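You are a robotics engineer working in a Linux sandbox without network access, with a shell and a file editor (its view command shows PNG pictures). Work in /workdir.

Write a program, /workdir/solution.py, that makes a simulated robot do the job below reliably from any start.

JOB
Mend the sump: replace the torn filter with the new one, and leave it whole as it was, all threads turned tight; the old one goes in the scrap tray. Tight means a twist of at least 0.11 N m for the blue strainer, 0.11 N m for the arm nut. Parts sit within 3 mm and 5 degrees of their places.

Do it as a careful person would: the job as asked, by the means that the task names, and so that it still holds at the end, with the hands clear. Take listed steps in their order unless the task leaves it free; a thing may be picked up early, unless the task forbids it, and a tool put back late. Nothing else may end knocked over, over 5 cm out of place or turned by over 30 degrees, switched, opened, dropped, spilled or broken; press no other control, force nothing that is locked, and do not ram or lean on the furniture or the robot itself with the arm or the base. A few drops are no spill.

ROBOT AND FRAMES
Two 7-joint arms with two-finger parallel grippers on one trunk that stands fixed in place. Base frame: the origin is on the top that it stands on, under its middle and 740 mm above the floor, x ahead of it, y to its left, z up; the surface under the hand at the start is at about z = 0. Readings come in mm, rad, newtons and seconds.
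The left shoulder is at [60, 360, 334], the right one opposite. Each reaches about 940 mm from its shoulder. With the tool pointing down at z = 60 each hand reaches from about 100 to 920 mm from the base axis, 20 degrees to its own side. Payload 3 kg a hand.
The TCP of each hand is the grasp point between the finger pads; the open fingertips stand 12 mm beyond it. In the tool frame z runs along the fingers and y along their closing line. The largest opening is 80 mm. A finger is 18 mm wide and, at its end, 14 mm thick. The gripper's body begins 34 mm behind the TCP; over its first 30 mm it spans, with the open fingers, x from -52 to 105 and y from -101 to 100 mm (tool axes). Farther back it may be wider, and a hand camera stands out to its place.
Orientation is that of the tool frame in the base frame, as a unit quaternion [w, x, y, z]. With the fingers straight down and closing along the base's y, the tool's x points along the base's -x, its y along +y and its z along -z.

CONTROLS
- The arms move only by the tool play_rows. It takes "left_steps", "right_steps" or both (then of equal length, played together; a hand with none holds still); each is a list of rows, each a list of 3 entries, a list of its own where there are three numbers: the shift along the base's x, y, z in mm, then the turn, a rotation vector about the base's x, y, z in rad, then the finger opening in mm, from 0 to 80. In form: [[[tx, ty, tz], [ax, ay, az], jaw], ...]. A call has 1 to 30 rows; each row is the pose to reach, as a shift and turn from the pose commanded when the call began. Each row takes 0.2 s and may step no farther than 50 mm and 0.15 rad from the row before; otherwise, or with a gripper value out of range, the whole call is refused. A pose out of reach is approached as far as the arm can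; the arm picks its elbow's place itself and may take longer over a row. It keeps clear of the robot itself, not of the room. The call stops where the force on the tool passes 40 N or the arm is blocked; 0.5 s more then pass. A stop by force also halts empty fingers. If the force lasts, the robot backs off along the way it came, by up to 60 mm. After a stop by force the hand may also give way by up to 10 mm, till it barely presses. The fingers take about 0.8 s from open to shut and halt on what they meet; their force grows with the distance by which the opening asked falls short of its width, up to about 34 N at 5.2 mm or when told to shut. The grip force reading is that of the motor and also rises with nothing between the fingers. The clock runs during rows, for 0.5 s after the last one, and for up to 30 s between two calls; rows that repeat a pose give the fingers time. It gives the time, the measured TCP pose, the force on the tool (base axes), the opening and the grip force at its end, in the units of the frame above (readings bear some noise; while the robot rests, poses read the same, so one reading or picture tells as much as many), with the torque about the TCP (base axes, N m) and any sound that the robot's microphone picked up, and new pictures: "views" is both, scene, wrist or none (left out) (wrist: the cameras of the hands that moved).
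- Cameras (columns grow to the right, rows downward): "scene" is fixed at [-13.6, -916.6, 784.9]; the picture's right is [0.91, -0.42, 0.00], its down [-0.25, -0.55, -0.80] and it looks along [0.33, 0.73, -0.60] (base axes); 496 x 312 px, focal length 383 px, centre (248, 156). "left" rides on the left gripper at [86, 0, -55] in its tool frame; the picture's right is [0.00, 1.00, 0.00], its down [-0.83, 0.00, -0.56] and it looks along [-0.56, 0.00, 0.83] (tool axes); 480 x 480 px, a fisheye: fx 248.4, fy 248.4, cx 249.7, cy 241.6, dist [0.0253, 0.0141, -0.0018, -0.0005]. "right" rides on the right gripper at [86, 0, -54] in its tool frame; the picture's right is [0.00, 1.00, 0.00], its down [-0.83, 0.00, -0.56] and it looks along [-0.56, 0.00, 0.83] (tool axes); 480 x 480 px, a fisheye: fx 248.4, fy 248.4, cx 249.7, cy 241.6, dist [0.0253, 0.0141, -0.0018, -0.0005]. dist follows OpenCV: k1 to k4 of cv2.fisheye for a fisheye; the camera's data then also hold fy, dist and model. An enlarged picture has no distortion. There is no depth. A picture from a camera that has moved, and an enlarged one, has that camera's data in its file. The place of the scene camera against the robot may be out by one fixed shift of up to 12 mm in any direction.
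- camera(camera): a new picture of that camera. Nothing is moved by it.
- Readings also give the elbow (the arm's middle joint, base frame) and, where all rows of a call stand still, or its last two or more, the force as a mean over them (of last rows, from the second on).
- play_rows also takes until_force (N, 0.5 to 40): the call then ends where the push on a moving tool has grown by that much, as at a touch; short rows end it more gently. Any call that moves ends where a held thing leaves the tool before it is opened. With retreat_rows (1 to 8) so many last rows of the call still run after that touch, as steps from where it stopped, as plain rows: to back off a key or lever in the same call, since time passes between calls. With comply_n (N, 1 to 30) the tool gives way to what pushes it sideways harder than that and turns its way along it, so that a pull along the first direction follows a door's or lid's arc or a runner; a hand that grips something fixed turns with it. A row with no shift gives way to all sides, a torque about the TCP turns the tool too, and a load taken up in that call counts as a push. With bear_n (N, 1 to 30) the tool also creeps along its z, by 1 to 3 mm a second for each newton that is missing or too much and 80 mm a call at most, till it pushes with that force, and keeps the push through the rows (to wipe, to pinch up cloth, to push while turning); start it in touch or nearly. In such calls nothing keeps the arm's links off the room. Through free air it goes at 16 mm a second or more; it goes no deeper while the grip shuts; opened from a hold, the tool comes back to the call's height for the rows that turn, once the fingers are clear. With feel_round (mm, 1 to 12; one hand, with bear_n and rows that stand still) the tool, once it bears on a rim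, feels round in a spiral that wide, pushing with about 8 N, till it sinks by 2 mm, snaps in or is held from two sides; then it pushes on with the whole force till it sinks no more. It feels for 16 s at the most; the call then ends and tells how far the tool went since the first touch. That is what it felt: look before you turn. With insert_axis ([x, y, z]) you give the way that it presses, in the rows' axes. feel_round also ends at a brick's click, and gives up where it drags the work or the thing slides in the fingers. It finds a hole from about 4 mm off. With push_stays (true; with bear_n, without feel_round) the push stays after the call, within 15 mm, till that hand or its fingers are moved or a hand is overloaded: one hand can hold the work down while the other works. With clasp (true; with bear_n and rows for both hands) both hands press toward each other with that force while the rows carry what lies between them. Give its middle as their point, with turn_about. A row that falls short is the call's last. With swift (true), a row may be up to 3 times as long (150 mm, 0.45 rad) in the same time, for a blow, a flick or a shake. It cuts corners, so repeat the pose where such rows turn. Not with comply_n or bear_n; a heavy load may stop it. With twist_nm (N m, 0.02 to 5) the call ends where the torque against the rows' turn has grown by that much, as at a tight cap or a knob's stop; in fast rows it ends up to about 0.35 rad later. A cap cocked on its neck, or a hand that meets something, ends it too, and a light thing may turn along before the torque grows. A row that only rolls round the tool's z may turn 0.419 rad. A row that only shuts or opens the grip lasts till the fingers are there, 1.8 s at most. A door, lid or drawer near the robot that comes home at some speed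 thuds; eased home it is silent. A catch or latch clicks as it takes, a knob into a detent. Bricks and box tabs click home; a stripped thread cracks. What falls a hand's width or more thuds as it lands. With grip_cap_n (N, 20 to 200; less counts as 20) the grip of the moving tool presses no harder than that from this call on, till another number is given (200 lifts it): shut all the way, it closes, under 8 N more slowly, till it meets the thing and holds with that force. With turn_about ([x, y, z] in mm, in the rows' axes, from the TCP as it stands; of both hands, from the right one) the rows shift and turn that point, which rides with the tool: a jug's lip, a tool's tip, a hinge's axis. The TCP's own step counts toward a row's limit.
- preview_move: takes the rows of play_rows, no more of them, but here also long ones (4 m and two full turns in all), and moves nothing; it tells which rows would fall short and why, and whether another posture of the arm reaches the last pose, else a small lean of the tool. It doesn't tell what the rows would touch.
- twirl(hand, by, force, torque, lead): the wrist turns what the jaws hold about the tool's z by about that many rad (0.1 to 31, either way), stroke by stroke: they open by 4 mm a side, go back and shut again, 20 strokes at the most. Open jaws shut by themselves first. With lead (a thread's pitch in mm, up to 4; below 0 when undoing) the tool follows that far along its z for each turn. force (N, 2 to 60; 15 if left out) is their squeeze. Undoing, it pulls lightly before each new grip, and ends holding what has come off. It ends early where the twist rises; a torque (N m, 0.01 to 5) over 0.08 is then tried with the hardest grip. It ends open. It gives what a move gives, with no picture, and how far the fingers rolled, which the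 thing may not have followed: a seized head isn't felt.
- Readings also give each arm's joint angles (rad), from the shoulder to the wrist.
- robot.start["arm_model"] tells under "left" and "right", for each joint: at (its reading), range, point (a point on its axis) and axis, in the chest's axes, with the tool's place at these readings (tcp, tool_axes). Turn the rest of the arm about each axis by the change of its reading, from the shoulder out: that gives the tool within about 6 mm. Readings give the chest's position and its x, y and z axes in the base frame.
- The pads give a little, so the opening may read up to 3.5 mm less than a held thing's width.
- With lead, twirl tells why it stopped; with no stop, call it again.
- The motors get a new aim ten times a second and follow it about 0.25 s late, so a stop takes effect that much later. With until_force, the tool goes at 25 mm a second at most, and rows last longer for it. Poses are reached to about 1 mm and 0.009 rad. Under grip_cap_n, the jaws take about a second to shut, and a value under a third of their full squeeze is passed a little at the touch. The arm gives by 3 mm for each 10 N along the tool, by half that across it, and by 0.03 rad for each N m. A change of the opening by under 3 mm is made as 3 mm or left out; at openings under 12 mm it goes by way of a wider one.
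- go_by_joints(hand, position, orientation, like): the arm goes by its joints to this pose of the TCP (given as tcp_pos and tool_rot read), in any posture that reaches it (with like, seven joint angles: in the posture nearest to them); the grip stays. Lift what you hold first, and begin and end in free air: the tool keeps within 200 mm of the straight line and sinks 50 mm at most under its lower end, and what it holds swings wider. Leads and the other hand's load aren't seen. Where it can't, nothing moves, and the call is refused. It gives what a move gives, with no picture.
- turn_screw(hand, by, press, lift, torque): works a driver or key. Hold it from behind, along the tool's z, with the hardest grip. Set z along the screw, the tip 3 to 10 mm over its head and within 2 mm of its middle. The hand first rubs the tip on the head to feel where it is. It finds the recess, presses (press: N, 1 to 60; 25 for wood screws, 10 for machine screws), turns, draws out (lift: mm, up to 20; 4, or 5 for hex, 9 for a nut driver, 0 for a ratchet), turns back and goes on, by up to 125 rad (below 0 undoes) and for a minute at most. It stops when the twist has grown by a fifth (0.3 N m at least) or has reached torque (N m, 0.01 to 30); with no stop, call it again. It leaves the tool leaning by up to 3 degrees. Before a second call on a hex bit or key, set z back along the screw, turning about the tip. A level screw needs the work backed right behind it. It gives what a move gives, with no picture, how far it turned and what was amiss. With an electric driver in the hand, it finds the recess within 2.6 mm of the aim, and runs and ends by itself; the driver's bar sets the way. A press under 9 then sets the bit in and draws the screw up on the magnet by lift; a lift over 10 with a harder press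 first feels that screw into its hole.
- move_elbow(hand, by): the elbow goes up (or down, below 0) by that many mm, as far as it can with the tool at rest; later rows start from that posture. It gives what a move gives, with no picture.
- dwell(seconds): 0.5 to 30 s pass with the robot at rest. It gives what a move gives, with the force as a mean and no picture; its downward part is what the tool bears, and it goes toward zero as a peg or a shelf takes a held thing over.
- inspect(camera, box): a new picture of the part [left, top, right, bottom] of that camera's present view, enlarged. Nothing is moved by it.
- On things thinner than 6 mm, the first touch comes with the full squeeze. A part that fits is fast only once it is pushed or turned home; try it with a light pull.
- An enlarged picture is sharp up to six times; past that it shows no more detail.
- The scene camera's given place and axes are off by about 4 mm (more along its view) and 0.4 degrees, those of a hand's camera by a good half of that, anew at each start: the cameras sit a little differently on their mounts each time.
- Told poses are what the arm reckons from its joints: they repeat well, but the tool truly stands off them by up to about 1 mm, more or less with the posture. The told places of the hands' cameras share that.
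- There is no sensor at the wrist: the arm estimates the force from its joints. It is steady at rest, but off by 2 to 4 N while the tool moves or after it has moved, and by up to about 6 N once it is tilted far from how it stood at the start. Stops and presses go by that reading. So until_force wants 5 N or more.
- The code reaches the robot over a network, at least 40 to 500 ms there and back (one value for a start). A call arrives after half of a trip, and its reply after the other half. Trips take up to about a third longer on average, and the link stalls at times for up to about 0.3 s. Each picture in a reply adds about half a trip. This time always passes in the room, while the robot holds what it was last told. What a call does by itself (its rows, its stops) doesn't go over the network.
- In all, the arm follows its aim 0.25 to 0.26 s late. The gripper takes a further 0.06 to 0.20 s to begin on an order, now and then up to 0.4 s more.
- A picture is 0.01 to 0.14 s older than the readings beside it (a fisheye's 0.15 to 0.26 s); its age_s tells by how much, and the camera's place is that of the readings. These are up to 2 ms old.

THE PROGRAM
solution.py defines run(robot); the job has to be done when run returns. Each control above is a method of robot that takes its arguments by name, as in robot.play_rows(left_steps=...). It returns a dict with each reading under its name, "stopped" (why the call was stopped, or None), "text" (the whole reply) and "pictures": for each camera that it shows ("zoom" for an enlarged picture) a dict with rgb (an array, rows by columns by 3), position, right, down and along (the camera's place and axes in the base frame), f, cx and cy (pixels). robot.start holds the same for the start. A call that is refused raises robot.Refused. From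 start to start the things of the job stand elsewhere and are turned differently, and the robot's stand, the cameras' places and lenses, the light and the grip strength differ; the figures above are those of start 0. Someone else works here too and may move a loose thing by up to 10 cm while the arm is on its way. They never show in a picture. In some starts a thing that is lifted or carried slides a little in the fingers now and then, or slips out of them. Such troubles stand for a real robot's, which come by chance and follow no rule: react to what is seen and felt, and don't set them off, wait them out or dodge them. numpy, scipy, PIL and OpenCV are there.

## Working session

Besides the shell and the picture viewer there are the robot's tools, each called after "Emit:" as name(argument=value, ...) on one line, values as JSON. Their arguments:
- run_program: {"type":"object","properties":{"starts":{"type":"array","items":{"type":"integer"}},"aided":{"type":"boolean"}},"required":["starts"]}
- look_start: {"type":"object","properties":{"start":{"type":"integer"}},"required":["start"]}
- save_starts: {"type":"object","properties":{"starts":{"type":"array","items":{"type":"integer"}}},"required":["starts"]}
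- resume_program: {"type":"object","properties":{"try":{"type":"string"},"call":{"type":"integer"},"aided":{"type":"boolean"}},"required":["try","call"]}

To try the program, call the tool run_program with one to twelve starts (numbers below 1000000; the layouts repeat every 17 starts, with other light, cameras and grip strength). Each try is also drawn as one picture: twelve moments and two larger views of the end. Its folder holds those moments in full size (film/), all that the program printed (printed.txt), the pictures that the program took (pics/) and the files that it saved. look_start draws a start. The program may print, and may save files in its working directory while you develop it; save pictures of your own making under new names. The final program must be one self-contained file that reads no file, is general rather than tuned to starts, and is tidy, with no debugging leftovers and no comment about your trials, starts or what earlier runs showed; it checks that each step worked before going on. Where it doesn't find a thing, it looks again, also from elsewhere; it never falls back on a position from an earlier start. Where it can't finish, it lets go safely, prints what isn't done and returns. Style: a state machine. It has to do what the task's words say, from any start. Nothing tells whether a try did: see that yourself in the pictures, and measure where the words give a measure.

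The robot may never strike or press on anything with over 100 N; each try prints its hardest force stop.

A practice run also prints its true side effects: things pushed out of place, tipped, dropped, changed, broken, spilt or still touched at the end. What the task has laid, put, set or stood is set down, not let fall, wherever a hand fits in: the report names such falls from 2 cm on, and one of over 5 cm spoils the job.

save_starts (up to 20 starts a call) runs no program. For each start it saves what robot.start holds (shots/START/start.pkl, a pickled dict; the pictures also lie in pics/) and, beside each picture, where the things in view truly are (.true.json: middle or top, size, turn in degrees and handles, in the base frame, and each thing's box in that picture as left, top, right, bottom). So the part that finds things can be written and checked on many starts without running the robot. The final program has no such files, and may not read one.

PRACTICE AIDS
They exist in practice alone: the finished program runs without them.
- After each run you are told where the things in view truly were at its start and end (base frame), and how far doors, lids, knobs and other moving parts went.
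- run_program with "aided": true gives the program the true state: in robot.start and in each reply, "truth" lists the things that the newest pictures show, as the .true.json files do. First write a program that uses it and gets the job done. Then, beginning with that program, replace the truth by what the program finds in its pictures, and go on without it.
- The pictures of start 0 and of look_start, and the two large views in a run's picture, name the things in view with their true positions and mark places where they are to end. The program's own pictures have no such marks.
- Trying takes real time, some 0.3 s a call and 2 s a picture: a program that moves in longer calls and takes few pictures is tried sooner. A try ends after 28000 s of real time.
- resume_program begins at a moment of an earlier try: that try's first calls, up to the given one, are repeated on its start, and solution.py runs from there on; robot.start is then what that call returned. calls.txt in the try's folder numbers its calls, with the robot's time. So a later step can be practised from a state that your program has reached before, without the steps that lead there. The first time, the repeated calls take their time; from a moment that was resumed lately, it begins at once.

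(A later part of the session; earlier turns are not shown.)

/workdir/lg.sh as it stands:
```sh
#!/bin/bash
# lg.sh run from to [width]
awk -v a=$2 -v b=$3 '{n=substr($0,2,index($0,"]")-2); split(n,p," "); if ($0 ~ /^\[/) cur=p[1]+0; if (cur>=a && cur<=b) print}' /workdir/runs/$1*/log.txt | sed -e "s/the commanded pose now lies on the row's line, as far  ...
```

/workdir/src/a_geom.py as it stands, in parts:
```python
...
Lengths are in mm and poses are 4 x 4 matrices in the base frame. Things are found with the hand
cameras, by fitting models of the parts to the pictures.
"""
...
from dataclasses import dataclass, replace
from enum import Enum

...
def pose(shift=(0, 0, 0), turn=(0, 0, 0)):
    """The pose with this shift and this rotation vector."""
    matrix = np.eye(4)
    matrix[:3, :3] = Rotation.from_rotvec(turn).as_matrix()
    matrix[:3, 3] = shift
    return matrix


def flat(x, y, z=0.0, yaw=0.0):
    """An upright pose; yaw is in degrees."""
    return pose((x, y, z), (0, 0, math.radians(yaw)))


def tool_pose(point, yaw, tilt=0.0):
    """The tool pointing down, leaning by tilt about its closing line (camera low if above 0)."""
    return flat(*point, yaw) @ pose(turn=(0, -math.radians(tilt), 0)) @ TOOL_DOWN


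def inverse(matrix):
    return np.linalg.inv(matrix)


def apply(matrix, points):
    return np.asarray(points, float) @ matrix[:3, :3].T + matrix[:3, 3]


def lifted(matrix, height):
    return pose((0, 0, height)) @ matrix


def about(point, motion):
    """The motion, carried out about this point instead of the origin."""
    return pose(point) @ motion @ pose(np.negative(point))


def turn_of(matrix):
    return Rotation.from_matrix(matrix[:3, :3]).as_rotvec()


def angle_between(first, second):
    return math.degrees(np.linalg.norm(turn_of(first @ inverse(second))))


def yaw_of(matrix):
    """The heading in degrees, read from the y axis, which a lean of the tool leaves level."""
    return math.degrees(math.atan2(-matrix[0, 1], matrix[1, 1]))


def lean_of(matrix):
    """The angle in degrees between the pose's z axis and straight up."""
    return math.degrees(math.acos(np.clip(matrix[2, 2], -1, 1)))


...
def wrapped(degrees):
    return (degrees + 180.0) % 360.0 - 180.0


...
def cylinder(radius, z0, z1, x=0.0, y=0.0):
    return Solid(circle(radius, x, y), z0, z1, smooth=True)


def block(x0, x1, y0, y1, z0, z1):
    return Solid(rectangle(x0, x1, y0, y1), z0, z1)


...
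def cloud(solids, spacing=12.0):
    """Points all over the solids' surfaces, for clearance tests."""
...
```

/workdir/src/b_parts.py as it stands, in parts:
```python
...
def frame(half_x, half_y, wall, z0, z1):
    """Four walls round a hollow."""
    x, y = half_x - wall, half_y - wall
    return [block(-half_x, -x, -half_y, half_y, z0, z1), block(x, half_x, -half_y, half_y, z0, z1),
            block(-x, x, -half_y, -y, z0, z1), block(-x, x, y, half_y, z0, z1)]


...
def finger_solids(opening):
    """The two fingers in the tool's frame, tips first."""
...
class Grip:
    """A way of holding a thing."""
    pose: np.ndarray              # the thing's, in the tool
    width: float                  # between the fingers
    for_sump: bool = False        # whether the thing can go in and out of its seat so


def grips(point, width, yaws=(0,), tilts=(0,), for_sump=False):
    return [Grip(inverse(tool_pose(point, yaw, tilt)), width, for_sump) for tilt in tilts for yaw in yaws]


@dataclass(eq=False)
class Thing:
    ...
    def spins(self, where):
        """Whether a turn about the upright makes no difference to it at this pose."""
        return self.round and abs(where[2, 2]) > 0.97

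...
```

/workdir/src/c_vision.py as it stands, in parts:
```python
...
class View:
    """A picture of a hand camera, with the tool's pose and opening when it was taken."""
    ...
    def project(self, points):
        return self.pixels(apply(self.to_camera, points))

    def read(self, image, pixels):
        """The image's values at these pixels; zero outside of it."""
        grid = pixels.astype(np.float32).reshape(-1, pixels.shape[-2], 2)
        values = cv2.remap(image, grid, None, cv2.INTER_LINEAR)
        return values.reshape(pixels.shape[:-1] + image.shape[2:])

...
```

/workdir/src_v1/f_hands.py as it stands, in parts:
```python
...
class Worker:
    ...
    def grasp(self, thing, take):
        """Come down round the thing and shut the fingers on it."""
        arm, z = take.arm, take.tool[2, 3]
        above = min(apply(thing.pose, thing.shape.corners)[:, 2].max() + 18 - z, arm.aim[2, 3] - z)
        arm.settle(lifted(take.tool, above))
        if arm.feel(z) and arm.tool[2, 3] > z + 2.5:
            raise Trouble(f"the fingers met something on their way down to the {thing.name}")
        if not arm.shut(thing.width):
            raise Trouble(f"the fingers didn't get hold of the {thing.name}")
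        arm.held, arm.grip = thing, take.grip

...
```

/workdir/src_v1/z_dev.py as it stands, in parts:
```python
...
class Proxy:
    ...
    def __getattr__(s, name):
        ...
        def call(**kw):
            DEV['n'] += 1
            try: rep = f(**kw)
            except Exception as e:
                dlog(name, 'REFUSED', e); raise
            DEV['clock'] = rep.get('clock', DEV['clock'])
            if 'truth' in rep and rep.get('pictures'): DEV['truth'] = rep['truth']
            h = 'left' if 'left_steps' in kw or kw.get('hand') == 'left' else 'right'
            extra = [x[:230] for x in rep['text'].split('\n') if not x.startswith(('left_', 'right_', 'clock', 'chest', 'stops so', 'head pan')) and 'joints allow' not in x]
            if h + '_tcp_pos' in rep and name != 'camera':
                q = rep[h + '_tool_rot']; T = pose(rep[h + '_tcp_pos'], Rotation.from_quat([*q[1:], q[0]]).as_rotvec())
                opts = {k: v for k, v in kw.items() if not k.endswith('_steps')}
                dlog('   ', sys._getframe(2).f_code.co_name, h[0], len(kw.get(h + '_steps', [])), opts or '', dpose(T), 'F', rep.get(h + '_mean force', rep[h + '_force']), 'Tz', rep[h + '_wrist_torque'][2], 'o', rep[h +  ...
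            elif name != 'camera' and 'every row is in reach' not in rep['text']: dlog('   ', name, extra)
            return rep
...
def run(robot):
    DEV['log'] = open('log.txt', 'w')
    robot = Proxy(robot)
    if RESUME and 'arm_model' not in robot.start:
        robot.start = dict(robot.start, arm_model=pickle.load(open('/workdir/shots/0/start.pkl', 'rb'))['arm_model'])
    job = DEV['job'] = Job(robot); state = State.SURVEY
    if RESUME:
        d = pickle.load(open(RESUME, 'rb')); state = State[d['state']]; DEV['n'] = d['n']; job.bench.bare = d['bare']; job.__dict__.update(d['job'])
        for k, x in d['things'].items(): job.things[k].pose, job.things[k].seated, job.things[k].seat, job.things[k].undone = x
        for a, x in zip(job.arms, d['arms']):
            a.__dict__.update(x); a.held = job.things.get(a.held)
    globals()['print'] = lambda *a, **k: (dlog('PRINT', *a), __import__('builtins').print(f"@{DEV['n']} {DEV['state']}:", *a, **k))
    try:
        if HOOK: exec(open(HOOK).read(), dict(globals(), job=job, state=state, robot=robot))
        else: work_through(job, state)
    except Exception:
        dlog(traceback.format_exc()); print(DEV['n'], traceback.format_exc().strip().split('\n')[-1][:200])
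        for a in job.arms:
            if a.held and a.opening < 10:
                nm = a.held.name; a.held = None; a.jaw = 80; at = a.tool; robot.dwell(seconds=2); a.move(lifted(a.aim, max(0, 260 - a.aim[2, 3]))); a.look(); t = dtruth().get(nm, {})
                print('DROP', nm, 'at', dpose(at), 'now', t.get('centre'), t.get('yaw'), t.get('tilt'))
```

```bash
cd /workdir && cat > src/d_arm.py <<'EOF'


# ---------------------------------------------------------------------------------------------
# Moving
# ---------------------------------------------------------------------------------------------

class Trouble(Exception):
    """A step didn't work out; it may be tried again."""


HAND_BODY = cloud([block(-28, 28, -101, 101, -100, -34), block(-52, -28, -18, 18, -74, -36),
                   block(66, 106, -18, 18, -76, -35), cylinder(50, -250, -100)], 12)


@lru_cache
def hand_points(opening):
    """Points of the hand in the tool's frame, for clearance tests."""
    return np.r_[HAND_BODY, cloud(finger_solids(opening), 10)]


class Arm:
    """One arm: its readings, the pose it was last told, and what it holds."""

    def __init__(self, robot, side, rest_bearing):
        self.robot, self.side, self.rest_bearing = robot, side, rest_bearing
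        self.mirror = 1 if side == "left" else -1
        self.shoulder = np.add(robot.start["arm_model"][side]["point"][0],
                               robot.start["chest position"])
        self.note(robot.start)
        self.aim, self.jaw = self.tool, 80.0
        self.resting = False                    # out of the other arm's way
        self.mount = np.eye(4)                  # the camera's true place against the told one
        self.sump = None                        # the sump's pose as this arm measures it
        self.held, self.grip = None, None

    def note(self, reply):
        w, x, y, z = reply[f"{self.side}_tool_rot"]
        self.tool = pose(reply[f"{self.side}_tcp_pos"], Rotation.from_quat([x, y, z, w]).as_rotvec())
        self.opening = reply[f"{self.side}_opening"]
        self.joints = reply[f"{self.side}_joint angles"]

    # -- what is easy for it

    def bearing(self, point):
        """The point's direction from the shoulder in degrees, and its level distance."""
        x, y = point[:2] - self.shoulder[:2]
        return math.degrees(math.atan2(y, x)), math.hypot(x, y)

    def at_bearing(self, degrees, distance, z):
        angle = math.radians(degrees)
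        return np.array([self.shoulder[0] + distance * math.cos(angle),
                         self.shoulder[1] + distance * math.sin(angle), z])

    def aloft(self, bearing):
        """A tool pose high over everything."""
        return tool_pose(self.at_bearing(bearing, 420, 450), bearing)

    def easy_yaw(self, point):
        """The tool's yaw there at which the last joint is in the middle of its range."""
        return self.bearing(point)[0] - 45 * self.mirror

    def roll(self, tool):
        return wrapped(yaw_of(tool) - self.easy_yaw(tool[:3, 3]))

    def strain(self, tool):
        """Zero for an easy pose; one where a joint comes to its end or the other arm is met."""
        along = tool[:3, 2]
        flange = tool[:3, 3] - 207 * along - self.shoulder
        outward = flange * [1, 1, 0]
        outward = outward - (outward @ along) * along
        stretch = np.linalg.norm(flange - 88 * outward / np.linalg.norm(outward))
        across = -2 * self.shoulder[:2] * [0, 1]
        passing = np.clip(across @ flange[:2] / (flange[:2] @ flange[:2]), 0, 1) * flange[:2] - across
        roll, lean = abs(self.roll(tool)), 180 - lean_of(tool)
        return max((265 - stretch) / 85, (stretch - 630) / 75, (roll - 95) / 60,
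                   (260 - np.linalg.norm(passing)) / 75, 0.0) + roll / 2000 + lean / 500

    def is_twisted(self):
        """Whether the elbow has drifted far to one side."""
        return abs(self.joints[2]) > 0.9

    def in_reach(self, poses):
        """Whether the robot itself finds that it can go through these poses."""
        rows = self.rows_for(poses)[::-math.ceil(len(poses) / 30)][::-1]
        return "every row is in reach" in self.robot.preview_move(**{f"{self.side}_steps": rows})["text"]

    # -- rows

    def rows_for(self, poses):
        rows, before = [], np.zeros(3)
        for there in poses:
            turn = turn_of(there @ inverse(self.aim))
            if np.linalg.norm(turn - before) > math.pi:
                turn = turn * (1 - math.tau / np.linalg.norm(turn))
            rows.append([(there[:3, 3] - self.aim[:3, 3]).tolist(), turn.tolist(), float(self.jaw)])
            before = turn
        return rows

    def play(self, poses, **options):
        """Go through these poses, one a row. Returns why the arm stopped early, or None."""
        while poses:
            now, poses = poses[:30], poses[30:]
            reply = self.robot.play_rows(**{f"{self.side}_steps": self.rows_for(now)}, **options)
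            self.note(reply)
            stopped = reply["stopped"] or ("out of reach" if "out of reach" in reply["text"] else None)
            self.aim = self.tool if stopped else now[-1]
            if self.held and (self.is_empty() or "left the tool" in (stopped or "")):
                self.after_slip()
            if stopped:
                return stopped
        return None

    def is_empty(self):
        return self.opening < 0.65 * self.grip.width

    def after_slip(self):
        """Let the thing that slipped come to rest; it is lost unless the fingers have caught it."""
        thing = self.held
        self.note(self.robot.dwell(seconds=2))
        if self.is_empty():
            thing.lose(self.carried(), fell=True)
            self.held = None
        raise Trouble(f"the {thing.name} slipped in the {self.side} hand")

    def between(self, start, end, share, round_base):
        """A pose on the way; the wrist turns the way that its last joint allows."""
        first, last = self.bearing(start[:3, 3]), self.bearing(end[:3, 3])
        swing = self.roll(end) - self.roll(start) + last[0] - first[0]
        point = start[:3, 3] + share * (end[:3, 3] - start[:3, 3])
        if round_base:
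            point = self.at_bearing(*np.add(first, share * np.subtract(last, first)), point[2])
        rest = turn_of(flat(0, 0, 0, -swing) @ end @ inverse(start))
        there = flat(0, 0, 0, share * swing) @ pose(turn=share * rest) @ start
        there[:3, 3] = point
        return there

    def path(self, start, end, step=42.0, round_base=False):
        """The rows from start to end, with a gentle beginning and ending."""
        marks = [self.between(start, end, k / 8, round_base) for k in range(9)]
        count = math.ceil(8 * max(max(np.linalg.norm(b[:3, 3] - a[:3, 3]) / step,
                                      angle_between(a, b) / 8) for a, b in zip(marks, marks[1:])))
        lengths = np.r_[0.5, np.ones(count - 1), 0.5] if count > 1 else np.ones(1)
        return [self.between(start, end, share, round_base)
                for share in np.cumsum(lengths) / lengths.sum()]

    # -- moves

    def follow(self, poses):
        """Move through free air, and come to rest."""
        stopped = self.play(poses + poses[-1:])
        if stopped:
            raise Trouble(f"the {self.side} arm stopped on its way: {stopped}")

    def move(self, target, step=42.0):
        self.follow(self.path(self.aim, target, step))

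    def swing(self, bearing):
        """Go from one pose aloft to another by the joints, and end with the elbow up."""
        target = self.aloft(bearing)
        x, y, z, w = Rotation.from_matrix(target[:3, :3]).as_quat().tolist()
        posture = [-self.mirror * math.radians(bearing), -0.5, 0.0, 2.2, 0.0, 1.4, 0.0]
        reply = self.robot.go_by_joints(hand=self.side, position=target[:3, 3].tolist(),
                                        orientation=[w, x, y, z], like=posture)
        self.note(reply)
        self.aim = self.tool if reply["stopped"] else target
        if reply["stopped"]:
            raise Trouble(f"the {self.side} arm stopped on its way: {reply['stopped']}")

    def settle(self, target):
        """Go to a pose close by, and take out what is left of the level error and the lean."""
        if not np.allclose(self.aim, target, atol=1e-3):
            self.move(target, 20)
        for _ in range(2):
            shift = (target[:3, 3] - self.tool[:3, 3]) * [1, 1, 0]
            turn = turn_of(target @ inverse(self.tool))
            if np.linalg.norm(shift) < 0.65 and np.linalg.norm(turn) < 0.008:
                break
            corrected = pose(turn=0.7 * turn) @ self.aim
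            corrected[:3, 3] = self.aim[:3, 3] + 0.6 * shift
            self.follow([corrected])
            self.aim = target

    def feel(self, height, force=7.0, step=4.0):
        """Go up or down to this height slowly, but stop at a touch. Returns whether it touched."""
        start = self.aim
        stopped = self.play(self.path(start, lifted(start, height - start[2, 3]), step),
                            until_force=force)
        if stopped:
            self.aim = lifted(start, self.tool[2, 3] - start[2, 3])
        return stopped is not None

    def spin(self, degrees):
        """Roll the tool briskly about its own axis, anticlockwise from above."""
        start, count = self.aim, math.ceil(abs(degrees) / 22)
        stopped = self.play([start @ flat(0, 0, 0, -degrees * (k + 1) / count) for k in range(count)])
        if stopped:
            raise Trouble(f"the {self.side} wrist stopped turning: {stopped}")

    def screw(self, degrees, axis, pitch, torque):
        """Follow a thread about an upright axis till the torque stops it. Returns the degrees turned."""
        start, count = self.aim, math.ceil(abs(degrees) / 8.4)

        def turned(angle):
            return about(axis, flat(0, 0, pitch * angle / 360, angle)) @ start

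        if self.play([turned(degrees * (k + 1) / count) for k in range(count)], twist_nm=torque):
            measured = degrees / 2 + wrapped(yaw_of(self.tool) - yaw_of(start) - degrees / 2)
            degrees = float(np.clip(measured, *sorted((0, degrees))))
            self.aim = turned(degrees)
        return degrees

    # -- fingers and camera

    def open(self, opening):
        self.held, self.jaw = None, min(opening, 80)
        self.play([self.aim])

    def shut_on(self, thing, grip):
        self.jaw = 0
        self.play([self.aim] * 2)
        if not grip.width - 4 < self.opening < grip.width + 3:
            raise Trouble(f"the fingers didn't get hold of the {thing.name}")
        self.held, self.grip = thing, grip

    def carried(self):
        """The held thing's pose."""
        return self.tool @ self.grip.pose

    def load(self):
        """(shape, pose) of what is held."""
        return [(self.held.shape, self.carried())] if self.held else []

    def body(self):
        """Points of the hand, and of what it holds, in the tool's frame."""
        hand = hand_points(round(max(self.opening, self.jaw)))
        return np.r_[hand, apply(self.grip.pose, self.held.cloud)] if self.held else hand

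    def photograph(self):
        picture = self.robot.camera(camera=self.side)["pictures"][self.side]
        return View(picture, self.tool, self.opening, self.mount)
EOF
sed -i 's/^from enum import Enum$/from enum import Enum\nfrom functools import lru_cache/' src/a_geom.py; head -16 src/a_geom.py; grep -h "screw\b" runs/020_start2[12]/log.txt | sed 's/ J \[[^]]*\]//' | grep -v "Tz -\?0.0[0-9] o 3[0-9.]* $" | cut -c1-230 | tail -40
```

```text
"""Mend the dishwasher sump: swap the torn filter for the new one and close the sump up again.

Lengths are in mm and poses are 4 x 4 matrices in the base frame. Things are found with the hand
cameras, by fitting models of the parts to the pictures.
"""
import math
from collections import Counter
from dataclasses import dataclass, replace
from enum import Enum
from functools import lru_cache

import cv2
import numpy as np
from scipy import ndimage
from scipy.spatial.transform import Rotation

[129  239.7]   unscrew [right] -> None 0.2s
[173  336.3]   unscrew [left] -> None 0.0s
[306  614.3]     screw l 11 {'twist_nm': 0.35} (320.3 -9.5 94.7 y-134.7 l0.3) F [-0.6, -0.9, 1.2] Tz 0.32 o 32.5 
[313  626.9]     screw l 11 {'twist_nm': 0.35} (319.5 -10.5 93.7 y-135.2 l0.1) F [-3.0, -5.5, 0.5] Tz 0.18 o 32.5 
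[323  644.3]     screw l 11 {'twist_nm': 0.35} (320.0 -10.2 92.1 y-52.0 l0.2) F [-0.4, -2.7, 1.8] Tz 0.06 o 32.5 ['stopped in row 3 (left hand): the torque grew by the amount asked; the commanded pose is now the measured one']
[324  645.5]     screw l 2 {'twist_nm': 0.15} (320.0 -10.2 92.2 y-52.8 l0.2) F [-1.8, -2.2, 2.9] Tz 0.08 o 32.5 ['stopped in row 2 (left hand): the torque grew by the amount asked; the commanded pose is now the measured one']
[380  749.4]     screw r 22 {'twist_nm': 0.35} (320.0 -94.7 159.7 y0.5 l0.1) F [1.4, 0.0, 2.0] Tz 0.12 o 31.3 
[385  762.1]     screw r 22 {'twist_nm': 0.35} (319.7 -94.5 158.4 y0.2 l0.2) F [-2.0, 1.8, 2.9] Tz -0.12 o 31.3 
[405  815.0]     screw r 22 {'twist_nm': 0.35} (319.8 -94.6 154.4 y0.2 l0.4) F [-3.7, 1.2, 1.2] Tz -0.13 o 31.3 
[430  881.9]     screw r 22 {'twist_nm': 0.35} (319.8 -94.6 149.7 y0.6 l0.3) F [-2.7, 3.1, 1.6] Tz 0.18 o 31.3 
[435  890.0]     screw r 22 {'twist_nm': 0.35} (321.1 -94.7 150.1 y178.5 l0.1) F [1.2, 0.3, 0.5] Tz -0.11 o 31.3 ['stopped in row 2 (right hand): the torque grew by the amount asked; the commanded pose is now the measured one']
[436  891.1]     screw r 2 {'twist_nm': 0.15} (321.1 -94.7 150.1 y177.3 l0.1) F [0.4, 0.1, 0.6] Tz -0.21 o 31.3 ['stopped in row 2 (right hand): the torque grew by the amount asked; the commanded pose is now the measured one']
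[127  205.2]   unscrew [left] -> None 0.2s
[181  307.5]   unscrew [left] -> None 0.1s
[325  575.4]     screw l 11 {'twist_nm': 0.35} (320.9 -11.4 92.4 y-53.1 l0.2) F [0.9, -0.7, 0.2] Tz -0.1 o 32.5 ['stopped in row 3 (left hand): the torque grew by the amount asked; the commanded pose is now the measured one']
[326  576.4]     screw l 2 {'twist_nm': 0.15} (320.7 -11.3 92.4 y-53.7 l0.1) F [0.6, 2.3, 0.2] Tz -0.4 o 32.5 ['stopped in row 2 (left hand): the torque grew by the amount asked; the commanded pose is now the measured one']
[379  663.3]     screw l 22 {'twist_nm': 0.35} (318.3 -94.9 162.4 y164.7 l0.3) F [-5.6, 8.2, 3.6] Tz 0.1 o 30.3 
[386  677.9]     screw l 22 {'twist_nm': 0.35} (319.1 -94.9 159.3 y164.4 l0.3) F [-4.7, 8.3, 4.6] Tz 0.14 o 30.3 
[406  730.1]     screw l 22 {'twist_nm': 0.35} (319.4 -94.8 155.5 y164.9 l0.2) F [-7.0, 9.2, 4.5] Tz 0.13 o 30.3 
[416  755.9]     screw l 22 {'twist_nm': 0.35} (319.1 -94.8 153.4 y164.7 l0.1) F [-5.8, 6.6, 3.4] Tz -0.15 o 30.3 
[431  792.2]     screw l 22 {'twist_nm': 0.35} (318.7 -94.8 150.3 y164.4 l0.2) F [-6.6, 4.5, 3.4] Tz 0.21 o 30.4 
[436  804.1]     screw l 22 {'twist_nm': 0.35} (319.1 -94.9 149.4 y164.6 l0.1) F [-6.9, 1.7, 2.4] Tz 0.14 o 30.4 
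[441  812.1]     screw l 22 {'twist_nm': 0.35} (320.7 -95.2 149.5 y-18.9 l0.3) F [0.9, 1.0, 1.7] Tz 0.05 o 29.5 ['stopped in row 2 (left hand): the torque grew by the amount asked; the commanded pose is now the measured one']
[442  813.2]     screw l 2 {'twist_nm': 0.15} (320.6 -95.2 149.5 y-24.7 l0.3) F [1.7, 1.5, 1.2] Tz -0.3 o 30.1 ['stopped in row 2 (left hand): the torque grew by the amount asked; the commanded pose is now the measured one']
```

```bash
cd /workdir && ./lg.sh 020_start21 250 450 | sed 's/ J \[[^]]*\]//' | grep -v "open [lr]\|shut [lr]\|spin [lr]" | cut -c1-170 | head -150
```

```text
[250 511.3] follow l 19 (319.1 -10.1 124.6 y-90.4 l0.1) F [-0.8,-1.9,-0.6] Tz 0.23 o 45.9 
[251 511.3] look check_grip filter believed (319.2 -10.2 72.6 y-90.4 l0.1) true [319.0,-10.0,101.0] -45.0 0 [73.0,130.0]
[251 511.3] check_grip [left] -> . 0.0s
[252 513.2] follow l 2 (319.1 -10.1 124.8 y-90.4 l0.1) F [-0.8,-1.9,-0.6] Tz 0.23 o 45.9 
[253 515.4] feel l 6 {uf: 7.0} (319.5 -10.3 106.3 y-90.3 l0.1) F [-1.2,-0.3,1.8] Tz 0.23 o 45.9 
[254 516.7] follow l 2 (319.5 -10.2 106.2 y-90.3 l0.1) F [-1.2,-0.3,1.9] Tz 0.24 o 45.9 
[255 518.0] follow l 2 (320.7 -10.5 106.5 y-89.9 l0.1) F [-1.3,-0.3,1.9] Tz 0.27 o 45.9 
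[256 521.5] feel l 13 {uf: 7.0} (320.6 -11.1 63.9 y-89.8 l0.1) F [-0.2,-0.3,3.4] Tz 0.24 o 45.9 ["row 13: FORCE; "]
[256 521.5] insert [left] -> None 0.1s
[258 525.3] feel l 8 {uf: 10} (320.8 -10.5 93.6 y-89.8 l0.2) F [-2.1,-0.9,0.0] Tz 0.21 o 62.0 
[260 527.1] follow l 2 (320.7 -10.5 97.0 y-89.8 l0.1) F [-2.2,-0.1,0.6] Tz 0.06 o 62.0 
[261 527.1] look fit
[261 527.1] STATE SCREEN_IN
[261 527.1] plan [steel screen:(379.7 -539.8 0.0 y-90.0 l0.0),(320.1 -50.0 70.0 y-0.2 l0.0),True] -> [<right (376.7 -539.8 17.5 y-0.0 l0.0) 0.01>,None] 0.0s
[263 532.9] follow l 19 (424.2 570.0 450.5 y30.3 l0.2) F [-0.5,-2.0,-0.1] Tz 0.06 o 62.0 
[265 539.2] follow r 24 (376.4 -538.5 127.6 y-0.0 l0.2) F [-1.0,-0.6,-0.2] Tz -0.17 o 70.4 
[266 539.2] look sight
[266 539.2] sight [right,steel screen:(380.4 -540.4 -0.0 y-90.1 l0.0)] -> None 0.1s ('true',[380.0,-540.0,11.0],180.0,0)
[268 541.6] follow r 2 (377.0 -539.0 85.8 y-0.0 l0.2) F [-0.2,-0.2,0.8] Tz 0.02 o 70.4 
[269 541.6] look sight
[269 541.6] sight [right,steel screen:(380.5 -540.3 -0.0 y-90.1 l0.0)] -> None 0.0s ('true',[380.0,-540.0,11.0],180.0,0)
[270 544.1] follow r 5 (376.8 -539.2 38.2 y-0.0 l0.2) F [1.6,-0.2,0.9] Tz 0.0 o 70.4 
[271 545.4] follow r 2 (377.4 -540.9 38.4 y-0.1 l0.2) F [0.6,1.3,1.2] Tz -0.08 o 70.4 
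[272 546.7] follow r 2 (377.6 -539.4 38.2 y-0.1 l0.3) F [-0.5,-0.1,1.3] Tz -0.02 o 70.4 
[273 549.0] feel r 7 {uf: 7.0} (377.8 -539.8 17.7 y0.0 l0.3) F [-1.2,1.3,1.2] Tz -0.01 o 70.4 
[275 552.5] feel r 4 {uf: 20} (377.3 -539.6 29.8 y-0.1 l0.3) F [-1.2,0.9,-0.5] Tz 0.07 o 49.6 
[275 552.5] fetch [steel screen:None,(320.1 -50.0 70.0 y-0.2 l0.0)] -> right 0.3s
[277 558.1] follow r 21 (320.3 -52.8 180.9 y90.2 l0.3) F [0.8,0.6,0.2] Tz -0.03 o 49.6 
[278 558.1] look check_grip steel screen believed (320.3 -49.9 163.4 y0.2 l0.3) true [320.0,-51.0,174.0] -90.0 0 [163.0,184.0]
[278 558.1] check_grip [right] -> . 0.0s
[279 560.0] follow r 2 (320.8 -52.0 180.5 y90.2 l0.3) F [0.4,0.6,0.8] Tz -0.05 o 49.6 
[280 563.7] feel r 13 {uf: 7.0} (320.5 -52.1 133.3 y90.2 l0.3) F [-1.6,0.9,0.6] Tz 0.07 o 49.6 
[281 567.4] feel r 14 {uf: 7.0} (321.0 -51.9 87.8 y90.2 l0.3) F [0.3,-0.2,2.2] Tz 0.03 o 49.6 ["row 14: FORCE; "]
[281 567.4] insert [right] -> None 0.2s
[283 571.2] feel r 7 {uf: 10} (320.2 -51.9 118.1 y90.2 l0.3) F [1.2,2.0,1.7] Tz -0.07 o 63.5 
[285 573.0] follow r 2 (320.2 -51.8 118.0 y90.2 l0.3) F [1.2,2.0,1.8] Tz -0.08 o 63.5 
[286 573.0] look fit
[286 573.0] STATE STRAINER_IN
[286 573.0] plan [blue strainer:(379.9 -259.0 0.0 y-107.8 l0.0),(320.2 -10.0 47.0 y-0.2 l0.0),True] -> [<left (379.9 -259.0 45.0 y-107.7 l0.0) 0.00>,None] 0.0s
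[288 581.0] follow r 30 (17.1 -775.4 418.0 y-91.1 l0.2) F [0.4,1.0,0.3] Tz 0.11 o 63.5 
[289 582.9] follow r 5 (-117.3 -739.5 449.5 y-115.0 l0.0) F [-0.1,0.1,2.7] Tz 0.03 o 63.5 
[291 589.8] follow l 27 (379.8 -259.0 155.0 y-107.2 l0.1) F [-0.8,0.4,0.0] Tz 0.18 o 53.0 
[292 589.8] look sight
[292 589.8] sight [left,blue strainer:(380.2 -259.0 0.0 y-159.3 l0.0)] -> None 0.0s ('true',[380.0,-260.0,25.0],118.0,0)
[294 592.6] follow l 4 (380.0 -258.8 86.3 y-107.4 l0.1) F [-0.9,-1.8,0.7] Tz 0.1 o 53.0 
[295 592.6] look sight
[295 592.6] sight [left,blue strainer:(380.1 -259.0 0.0 y153.7 l0.0)] -> None 0.0s ('true',[380.0,-260.0,25.0],118.0,0)
[296 594.5] follow l 2 (380.2 -259.1 67.3 y-107.2 l0.1) F [-0.6,-1.3,0.7] Tz 0.22 o 53.0 
[297 596.8] feel l 7 {uf: 7.0} (379.9 -259.3 45.1 y-107.2 l0.1) F [-0.6,-1.2,1.5] Tz 0.26 o 53.0 
[299 600.0] feel l 4 {uf: 20} (379.7 -259.0 57.3 y-107.4 l0.1) F [-1.3,-1.1,0.9] Tz 0.17 o 32.5 
[299 600.0] fetch [blue strainer:None,(320.2 -10.0 47.0 y-0.2 l0.0)] -> left 0.4s
[301 604.9] follow l 17 (319.8 -9.5 132.2 y-45.0 l0.3) F [-1.2,-0.9,0.6] Tz 0.27 o 32.5 
[302 604.9] look check_grip blue strainer believed (319.9 -9.7 87.2 y-45.0 l0.3) true [320.0,-10.0,112.0] -180.0 0 [87.0,137.0]
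[302 604.9] check_grip [left] -> . 0.0s
[303 606.7] follow l 2 (319.8 -9.6 132.3 y-45.0 l0.3) F [-1.0,-0.8,0.8] Tz 0.27 o 32.5 
[304 608.4] feel l 4 {uf: 7.0} (319.8 -9.9 120.9 y-45.0 l0.3) F [-1.3,-0.2,0.8] Tz 0.22 o 32.5 
[305 611.1] feel l 9 {uf: 7.0} (319.6 -9.7 95.9 y-45.0 l0.3) F [-1.5,-1.2,1.3] Tz 0.29 o 32.5 ["row 9: FORCE; "]
[305 611.1] insert [left] -> None 0.1s
[306 614.3] screw l 11 {'twist_nm': 0.35} (320.3 -9.5 94.7 y-134.7 l0.3) F [-0.6,-0.9,1.2] Tz 0.32 o 32.5 
[307 615.8] feel l 5 {uf: 9} (320.3 -9.5 94.7 y-134.7 l0.3) F [-1.1,-0.9,1.8] Tz 0.33 o 32.5 ["row 3: FORCE; "]
[308 617.2] follow l 2 (320.3 -9.5 94.6 y-134.7 l0.3) F [0.2,-3.2,-1.1] Tz 0.33 o 32.5 
[311 621.8] follow l 2 (320.5 -9.4 94.5 y-44.9 l0.1) F [-1.5,-1.2,0.7] Tz 0.18 o 45.6 
[313 626.9] screw l 11 {'twist_nm': 0.35} (319.5 -10.5 93.7 y-135.2 l0.1) F [-3.0,-5.5,0.5] Tz 0.18 o 32.5 
[316 632.0] follow l 2 (320.0 -9.6 92.9 y-44.9 l0.3) F [-0.44,-0.19,1.18] Tz 0.09 o 44.6 
[318 636.9] screw l 11 {'twist_nm': 0.35} (320.0 -10.2 91.9 y-135.0 l0.3) F [0.6,-1.4,2.5] Tz 0.08 o 32.5 
[321 641.4] follow l 2 (320.1 -9.8 92.1 y-44.9 l0.4) F [-2.13,-1.17,0.94] Tz 0.1 o 44.6 
[323 644.3] screw l 11 {'twist_nm': 0.35} (320.0 -10.2 92.1 y-52.0 l0.2) F [-0.4,-2.7,1.8] Tz 0.06 o 32.5 ['row 3: the torque grew by the amount asked; the c
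[324 645.5] screw l 2 {'twist_nm': 0.15} (320.0 -10.2 92.2 y-52.8 l0.2) F [-1.8,-2.2,2.9] Tz 0.08 o 32.5 ['row 2: the torque grew by the amount asked; the co
[324 645.5] screw_in [left] -> None 0.1s
[326 649.1] feel l 7 {uf: 10} (319.7 -9.8 121.7 y-52.0 l0.1) F [-1.7,-0.8,-0.5] Tz 0.16 o 47.4 
[328 650.9] follow l 2 (319.8 -10.0 124.6 y-52.0 l0.1) F [-1.7,-0.6,-0.2] Tz 0.03 o 47.4 
[329 650.9] look fit
[329 650.9] STATE ARM_ON
[329 650.9] plan [spray arm:(320.4 279.8 0.0 y29.7 l0.0),(320.0 -95.0 112.0 y-0.2 l0.0),True] -> [<right (320.4 279.8 15.0 y119.7 l0.0) 0.00>,None] 0.0s
[331 656.7] follow l 19 (423.3 570.0 450.4 y31.0 l0.4) F [-0.7,-0.7,1.1] Tz 0.1 o 47.4 
[333 664.9] follow r 30 (597.5 -312.1 355.7 y45.9 l0.3) F [0.3,1.1,1.2] Tz -0.05 o 59.8 
[334 671.8] follow r 26 (321.0 280.9 124.8 y119.7 l0.1) F [0.5,2.1,1.3] Tz -0.02 o 59.8 
[335 671.8] look sight
[335 671.8] sight [right,spray arm:(320.1 280.1 0.0 y29.5 l0.0)] -> None 0.1s ('true',[319.0,281.0,11.0],-60.0,0)
[337 674.1] follow r 2 (321.1 280.7 86.1 y119.7 l0.1) F [0.6,-0.1,2.0] Tz 0.09 o 59.8 
[338 674.1] look sight
[338 674.1] sight [right,spray arm:(319.9 279.7 0.0 y29.5 l0.0)] -> None 0.1s ('true',[319.0,281.0,11.0],-60.0,0)
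[339 676.8] follow r 5 (319.9 280.3 38.7 y119.7 l0.1) F [0.9,0.8,1.5] Tz -0.04 o 59.8 
[340 679.3] feel r 8 {uf: 7.0} (320.1 280.8 14.5 y119.7 l0.1) F [0.3,0.7,2.4] Tz 0.03 o 59.8 
[342 682.8] feel r 4 {uf: 20} (320.4 280.7 27.2 y119.7 l0.3) F [1.2,0.6,0.5] Tz 0.0 o 40.0 
[342 682.8] fetch [spray arm:None,(320.0 -95.0 112.0 y-0.2 l0.0)] -> right 0.4s
[344 687.6] follow r 16 (321.2 -93.9 177.9 y89.8 l0.3) F [0.9,0.9,-0.3] Tz -0.13 o 40.0 
[345 687.6] look check_grip spray arm believed (321.1 -93.9 162.9 y-0.2 l0.3) true [321.0,-94.0,174.0] -90.0 0 [163.0,185.0]
[345 687.6] check_grip [right] -> . 0.0s
[346 689.5] follow r 2 (321.1 -94.2 177.7 y89.8 l0.2) F [0.7,0.3,0.6] Tz -0.04 o 40.0 
[347 691.9] feel r 7 {uf: 7.0} (321.3 -93.8 154.0 y89.8 l0.2) F [-0.2,0.1,-1.1] Tz 0.02 o 40.0 
[348 693.2] follow r 2 (321.2 -93.8 153.7 y89.8 l0.2) F [-0.1,0.3,-0.7] Tz 0.04 o 40.0 
[349 694.5] follow r 2 (319.8 -94.6 153.3 y90.3 l0.4) F [0.6,1.1,0.5] Tz 0.09 o 40.0 
[350 697.3] feel r 10 {uf: 7.0} (320.0 -94.7 126.2 y90.3 l0.4) F [0.8,1.4,2.2] Tz -0.01 o 40.0 ["row 10: FORCE; "]
[350 697.3] insert [right] -> None 0.1s
[352 701.0] feel r 7 {uf: 10} (320.0 -94.6 156.8 y90.3 l0.4) F [1.0,1.6,0.7] Tz -0.04 o 53.9 
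[354 702.8] follow r 2 (320.6 -94.7 161.8 y90.3 l0.4) F [0.9,-0.4,0.2] Tz -0.03 o 53.9 
[355 702.8] look fit
[355 702.8] STATE NUT_ON
[355 702.8] plan [arm nut:(160.5 120.0 0.0 y123.3 l0.0),(320.0 -95.0 135.0 y-0.2 l0.0),True] -> [<right (160.5 120.0 14.5 y123.2 l0.0) 0.00>,None] 0.0s
[357 706.9] follow r 10 (159.7 119.8 124.4 y123.5 l0.3) F [1.2,-0.8,1.3] Tz -0.04 o 50.8 
[358 706.9] look sight
[358 706.9] sight [right,arm nut:(160.9 119.2 0.0 y90.6 l0.0)] -> None 0.0s ('true',[160.0,119.0,11.0],-59.0,0)
[360 709.3] follow r 2 (160.2 119.6 85.9 y123.5 l0.3) F [0.2,1.4,1.0] Tz 0.04 o 50.8 
[361 709.3] look sight
[361 709.3] sight [right,arm nut:(160.8 119.2 0.0 y82.0 l0.0)] -> None 0.0s ('true',[160.0,119.0,11.0],-59.0,0)
[362 711.8] follow r 5 (160.3 118.6 38.5 y123.5 l0.3) F [0.6,0.9,-0.2] Tz 0.01 o 50.8 
[363 713.1] follow r 2 (160.7 119.6 38.7 y123.0 l0.2) F [0.5,1.5,0.7] Tz -0.09 o 50.8 
[364 715.8] feel r 8 {uf: 7.0} (160.7 119.2 15.1 y123.0 l0.2) F [0.7,0.7,0.8] Tz 0.0 o 50.8 
[366 719.0] feel r 4 {uf: 20} (160.8 119.6 26.8 y123.0 l0.2) F [1.8,-0.4,1.0] Tz -0.19 o 31.3 
[366 719.0] fetch [arm nut:None,(320.0 -95.0 135.0 y-0.2 l0.0)] -> right 0.3s
[368 723.4] follow r 15 (320.7 -95.4 177.4 y-179.5 l0.4) F [-0.1,1.5,1.5] Tz 0.06 o 31.3 
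[369 723.4] look check_grip arm nut believed (320.8 -95.3 162.9 y-179.5 l0.4) true [320.0,-95.0,173.0] -1.0 0 [162.0,184.0]
[369 723.4] check_grip [right] -> . 0.0s
[370 725.3] follow r 2 (320.6 -95.2 177.4 y-179.5 l0.4) F [-0.04,1.61,1.57] Tz 0.06 o 31.3 
[371 727.0] feel r 4 {uf: 7.0} (320.5 -95.4 166.7 y-179.5 l0.4) F [1.0,1.3,0.6] Tz -0.03 o 31.3 
[372 728.6] feel r 4 {uf: 7.0} (320.7 -94.8 162.5 y-179.5 l0.3) F [1.0,1.7,1.9] Tz -0.05 o 31.3 ["row 4: FORCE; "]
[372 728.6] insert [right] -> None 0.1s
[373 734.3] screw r 22 {'twist_nm': 0.35} (319.7 -94.7 161.3 y0.7 l0.4) F [-2.9,1.6,0.0] Tz 0.05 o 31.3 
[374 735.9] feel r 5 {uf: 9} (319.7 -94.7 161.3 y0.6 l0.3) F [0.7,0.5,-0.4] Tz 0.07 o 31.3 ["row 3: FORCE; "]
[375 737.3] follow r 2 (319.7 -94.7 161.3 y0.7 l0.4) F [-2.5,1.2,0.3] Tz 0.04 o 31.3 
[378 742.6] follow r 2 (320.4 -94.6 160.8 y-179.5 l0.2) F [1.6,0.0,2.1] Tz 0.15 o 43.4 
[380 749.4] screw r 22 {'twist_nm': 0.35} (320.0 -94.7 159.7 y0.5 l0.1) F [1.4,0.0,2.0] Tz 0.12 o 31.3 
[383 754.7] follow r 2 (320.4 -94.8 159.5 y-179.7 l0.2) F [1.7,0.99,1.43] Tz -0.06 o 43.4 
[385 762.1] screw r 22 {'twist_nm': 0.35} (319.7 -94.5 158.4 y0.2 l0.2) F [-2.0,1.8,2.9] Tz -0.12 o 31.3 
[388 767.9] follow r 2 (320.6 -95.2 159.0 y-179.8 l0.5) F [0.41,1.35,1.17] Tz -0.08 o 43.4 
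[390 774.9] screw r 22 {'twist_nm': 0.35} (319.9 -94.7 157.9 y0.3 l0.3) F [-1.2,0.2,1.0] Tz 0.01 o 31.3 
[393 780.2] follow r 2 (320.4 -94.8 157.7 y-179.7 l0.2) F [1.39,1.34,2.24] Tz -0.11 o 43.4 
[395 789.1] screw r 22 {'twist_nm': 0.35} (320.0 -94.7 156.5 y0.3 l0.4) F [-3.9,1.3,1.6] Tz 0.01 o 31.3 
[398 794.7] follow r 2 (320.9 -94.8 156.6 y-179.7 l0.3) F [0.09,0.07,-0.1] Tz -0.02 o 43.4 
[400 801.8] screw r 22 {'twist_nm': 0.35} (319.9 -94.7 155.5 y0.3 l0.4) F [-3.9,2.1,2.8] Tz 0.04 o 31.3 
[403 807.6] follow r 2 (320.8 -94.6 155.8 y-179.8 l0.5) F [1.73,0.02,-0.39] Tz -0.03 o 43.4 
[405 815.0] screw r 22 {'twist_nm': 0.35} (319.8 -94.6 154.4 y0.2 l0.4) F [-3.7,1.2,1.2] Tz -0.13 o 31.3 
[408 820.8] follow r 2 (320.2 -94.9 154.7 y-179.7 l0.1) F [0.16,0.89,1.18] Tz 0.01 o 43.4 
[410 827.8] screw r 22 {'twist_nm': 0.35} (320.3 -94.6 153.8 y0.7 l0.1) F [1.1,0.5,1.4] Tz 0.04 o 31.3 
[413 833.2] follow r 2 (320.6 -94.6 153.9 y-179.7 l0.2) F [1.74,1.1,0.43] Tz -0.02 o 43.4 
[415 840.2] screw r 22 {'twist_nm': 0.35} (320.1 -94.7 152.6 y0.2 l0.3) F [-2.5,1.7,3.6] Tz 0.04 o 31.3 
[418 845.5] follow r 2 (320.9 -94.9 152.6 y-179.7 l0.4) F [2.89,1.37,0.75] Tz -0.09 o 43.4 
[420 856.3] screw r 22 {'twist_nm': 0.35} (319.9 -94.7 151.4 y0.3 l0.4) F [-2.7,3.4,2.9] Tz -0.06 o 31.3 
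[423 862.2] follow r 2 (321.0 -95.0 151.6 y-179.4 l0.2) F [0.66,0.23,1.02] Tz 0.02 o 43.4 
[425 869.0] screw r 22 {'twist_nm': 0.35} (319.8 -94.7 151.0 y0.2 l0.1) F [-3.7,2.7,2.5] Tz -0.05 o 31.3 
[428 874.8] follow r 2 (320.7 -95.2 150.7 y-179.7 l0.3) F [1.47,0.62,0.03] Tz 0.01 o 43.4 
[430 881.9] screw r 22 {'twist_nm': 0.35} (319.8 -94.6 149.7 y0.6 l0.3) F [-2.7,3.1,1.6] Tz 0.18 o 31.3 
[433 887.2] follow r 2 (320.8 -94.7 150.0 y-179.7 l0.4) F [0.2,0.61,-0.18] Tz -0.07 o 43.4 
[435 890.0] screw r 22 {'twist_nm': 0.35} (321.1 -94.7 150.1 y178.5 l0.1) F [1.2,0.3,0.5] Tz -0.11 o 31.3 ['row 2: the torque grew by the amount asked; the 
[436 891.1] screw r 2 {'twist_nm': 0.15} (321.1 -94.7 150.1 y177.3 l0.1) F [0.4,0.1,0.6] Tz -0.21 o 31.3 ['row 2: the torque grew by the amount asked; the c
[436 891.1] screw_in [right] -> None 0.2s
[438 894.9] feel r 7 {uf: 10} (320.7 -94.7 179.9 y177.6 l0.1) F [1.3,0.0,-1.0] Tz 0.03 o 45.3 
[440 896.7] follow r 2 (320.8 -94.7 179.9 y177.6 l0.1) F [1.3,-0.08,-1.02] Tz 0.02 o 45.3 
[441 896.7] look fit
```

```bash
cd /workdir && cat > src/e_bench.py <<'EOF'


# ---------------------------------------------------------------------------------------------
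# The bench: what stands where, where there is room, and how to get there
# ---------------------------------------------------------------------------------------------

CELL = 2.5
GRID = np.stack(np.meshgrid(np.arange(-150, 900, CELL), np.arange(-950, 950, CELL), indexing="ij"), -1)
UNKNOWN_HEIGHT = 285.0      # taken for all that is neither bare table nor a thing of the job
LOOSE_HEIGHT = 58.0         # a loose thing may have been moved to anywhere
CLEARANCE = 15.0
CEILING = 520.0
MIDDLE = np.array([400.0, 0.0, 0.0])


def cells(points):
    index = np.round((points[..., :2] - GRID[0, 0]) / CELL).astype(int)
    return tuple(np.clip(index[..., k], 0, GRID.shape[k] - 1) for k in (0, 1))


def widened(image, margin):
    size = 2 * round(margin / CELL) + 1
    return cv2.dilate(image.astype(np.float32), cv2.getStructuringElement(cv2.MORPH_ELLIPSE, (size, size)))


def disc(centre, radius):
    return np.linalg.norm(GRID - centre[:2], axis=-1) < radius


def relief(placed):
    """How high these (shape, pose) pairs stand on each cell."""
    heights = np.zeros(GRID.shape[:2], np.float32)
    solids = [apply(where, solid.corners) for shape, where in placed for solid in shape.solids]
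    for corners in sorted(solids, key=lambda corners: corners[:, 2].max()):
        outline = cv2.convexHull(np.c_[cells(corners)[::-1]].astype(np.int32))
        cv2.fillConvexPoly(heights, outline, corners[:, 2].max())
    return heights


@dataclass
class Stance:
    """An arm's way of holding a thing at some place, and how awkward it is."""
    arm: Arm
    grip: Grip
    tool: np.ndarray = None
    cost: float = math.inf


class Bench:
    def __init__(self, things, arms):
        self.things = things
        self.bare = np.zeros(GRID.shape[:2], bool)
        self.columns = np.any([disc(np.zeros(2), 85)] + [disc(arm.shoulder, 90) for arm in arms], axis=0)
        self.barred = []        # (arm, tool pose) that the robot has found out of its reach

    def placed(self, *without):
        """(shape, pose) of all other things whose place is known."""
        return [(thing.shape, thing.pose) for thing in self.things.values()
                if thing.pose is not None and thing not in without]

    def in_sump(self):
        return [thing for thing in self.things.values() if thing.seated or thing.name == "sump"]

    def loose(self):
        return [thing for thing in self.things.values()
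                if thing.pose is not None and thing not in self.in_sump()]

    def note_table(self, view):
        """Mark the table that this view shows to be bare."""
        green = cv2.erode(view.colours["green"] * view.usable, np.ones((3, 3)))
        pixels = view.project(np.dstack([GRID, np.zeros(GRID.shape[:2])]))
        self.bare |= (view.read(green, pixels) > 0.99) & disc(view.eye, 2.2 * view.eye[2])

    def is_table(self, point):
        return self.bare[disc(point, 40)].any()

    def heights(self, *without):
        """How high things stand on each cell, with a margin round them."""
        self.bare |= widened(relief(self.placed()), 20) > 0
        unknown = cv2.morphologyEx((~self.bare).astype(np.float32), cv2.MORPH_OPEN, np.ones((9, 9)))
        return np.maximum(widened(unknown, 10) * UNKNOWN_HEIGHT,
                          widened(relief(self.placed(*without)), 4))

    def headroom(self, points, heights):
        """How far the nearest of these points is above what stands under it."""
        under = cells(points)
        return -math.inf if self.columns[under].any() else (points[:, 2] - heights[under]).min()

    def is_barred(self, arm, tool):
        return any(arm is who and gap(tool, there) < 40 and angle_between(tool, there) < 17
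                   for who, there in self.barred)

    def stance(self, arm, thing, grip, where, heights, in_sump=False):
        """The arm's easiest tool pose that holds the thing at where with this grip."""
        tool, yaws = where @ inverse(grip.pose), [0]
        if in_sump and not grip.for_sump:
            return Stance(arm, grip)
        if in_sump and thing.seat_yaws:
            yaws = thing.seat_yaws[:1]
        elif thing.spins(where):
            easy = (arm.easy_yaw(where[:3, 3]) - yaw_of(tool)) * np.sign(where[2, 2])
            yaws = easy + np.arange(-120, 121, 15)
        tools = [where @ flat(0, 0, 0, yaw) @ inverse(grip.pose) for yaw in yaws]
        costs = [max(arm.strain(tool), arm.strain(lifted(tool, 100))) for tool in tools]
        hand = hand_points(grip.opening)
        for k in np.argsort(costs):
            if (costs[k] < 1.1 and self.headroom(apply(tools[k], hand), heights) > 0
                    and not self.is_barred(arm, tools[k])):
                return Stance(arm, grip, tools[k], costs[k])
        return Stance(arm, grip)

    def spot(self, thing, rest, stances, near, kept_free=()):
        """A free place on the table for the thing to rest so, at which all these arms can hold it."""
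        heights = widened(self.heights(thing), 5)
        taken = (heights > 0) | (widened(self.columns, 40) > 0)
        for centre in kept_free:
            taken |= disc(centre, 45)
        room = ndimage.distance_transform_edt(~taken) * CELL
        points = GRID[::8, ::8][room[::8, ::8] > 25]
        points = points[[all(180 < s.arm.bearing(point)[1] < 800 for s in stances) for point in points]]
        options = []
        for yaw in (0,) if thing.spins(rest) else range(0, 360, 15):
            footprint = apply(flat(0, 0, 0, yaw) @ rest, thing.cloud)[:, :2]
            margins = room[cells(points[:, None] + footprint)].min(1)
            costs = np.linalg.norm(points - near[:2], axis=1) / 2500 + np.maximum(55 - margins, 0) / 100
            options += [(cost, *point, yaw) for cost, point, margin in zip(costs, points, margins)
                        if margin > 18]
        best, best_cost = None, 1.3
        for cost, x, y, yaw in sorted(options):
            if cost >= best_cost - 0.1:
                break
            where = flat(x, y, 0, yaw) @ rest
            cost += sum(self.stance(s.arm, thing, s.grip, where, heights).cost for s in stances)
            if cost < best_cost:
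                best, best_cost = where, cost
        if best is None:
            raise Trouble(f"there is no room for the {thing.name}")
        return best

    def routes(self, arm, target):
        """Ways over all things to target, or to as little above it as is clear; the best first."""
        heights, body = np.maximum(widened(self.heights(), 10), LOOSE_HEIGHT), arm.body()

        def clear_height(tool):
            return tool[2, 3] + CLEARANCE - self.headroom(apply(tool, body), heights)

        def inward(tool):
            way = (MIDDLE - tool[:3, 3]) * [1, 1, 0]
            return pose(way * min(1, 130 / (np.linalg.norm(way) + 1e-6))) @ tool

        def raised(tool, level):
            return lifted(tool, max(level - tool[2, 3], 0))

        def legs(stops, step, round_base):
            """Rows through the stops, with a halt at each, so that no corner is cut."""
            return [tool for a, b in zip(stops, stops[1:]) if not np.allclose(a, b, atol=1e-3)
                    for tool in arm.path(a, b, step, round_base) + [b]]

        start, routes = arm.aim, []
        end = raised(target, min(clear_height(target), CEILING))
        for stops in ([start, end], [start, inward(end), end], [start, inward(start), end],
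                      [start, inward(start), inward(end), end]):
            for round_base in (False, True):
                needs = [(clear_height(tool), tool[2, 3]) for tool in legs(stops, 14, round_base)]
                level = max([clear for clear, z in needs if clear > z + 1], default=0.0)
                if level < CEILING:
                    way = legs([start, *(raised(stop, level) for stop in stops), end], 42, round_base)
                    routes.append((len(way) + 60 * max(map(arm.strain, way + [end])), way or [end]))
        return [way for _, way in sorted(routes, key=lambda route: route[0])]
EOF
python3 - <<'EOF'
import re
p='/workdir/src/b_parts.py'; s=open(p).read()
s=s.replace('''    for_sump: bool = False        # whether the thing can go in and out of its seat so
''','''    for_sump: bool = False        # whether the thing can go in and out of its seat so

    @property
    def opening(self):
        """Of the fingers on their way down round the thing."""
        return min(self.width + 20, 80)
''')
open(p,'w').write(s)
EOF
```

```text
(no output)
```

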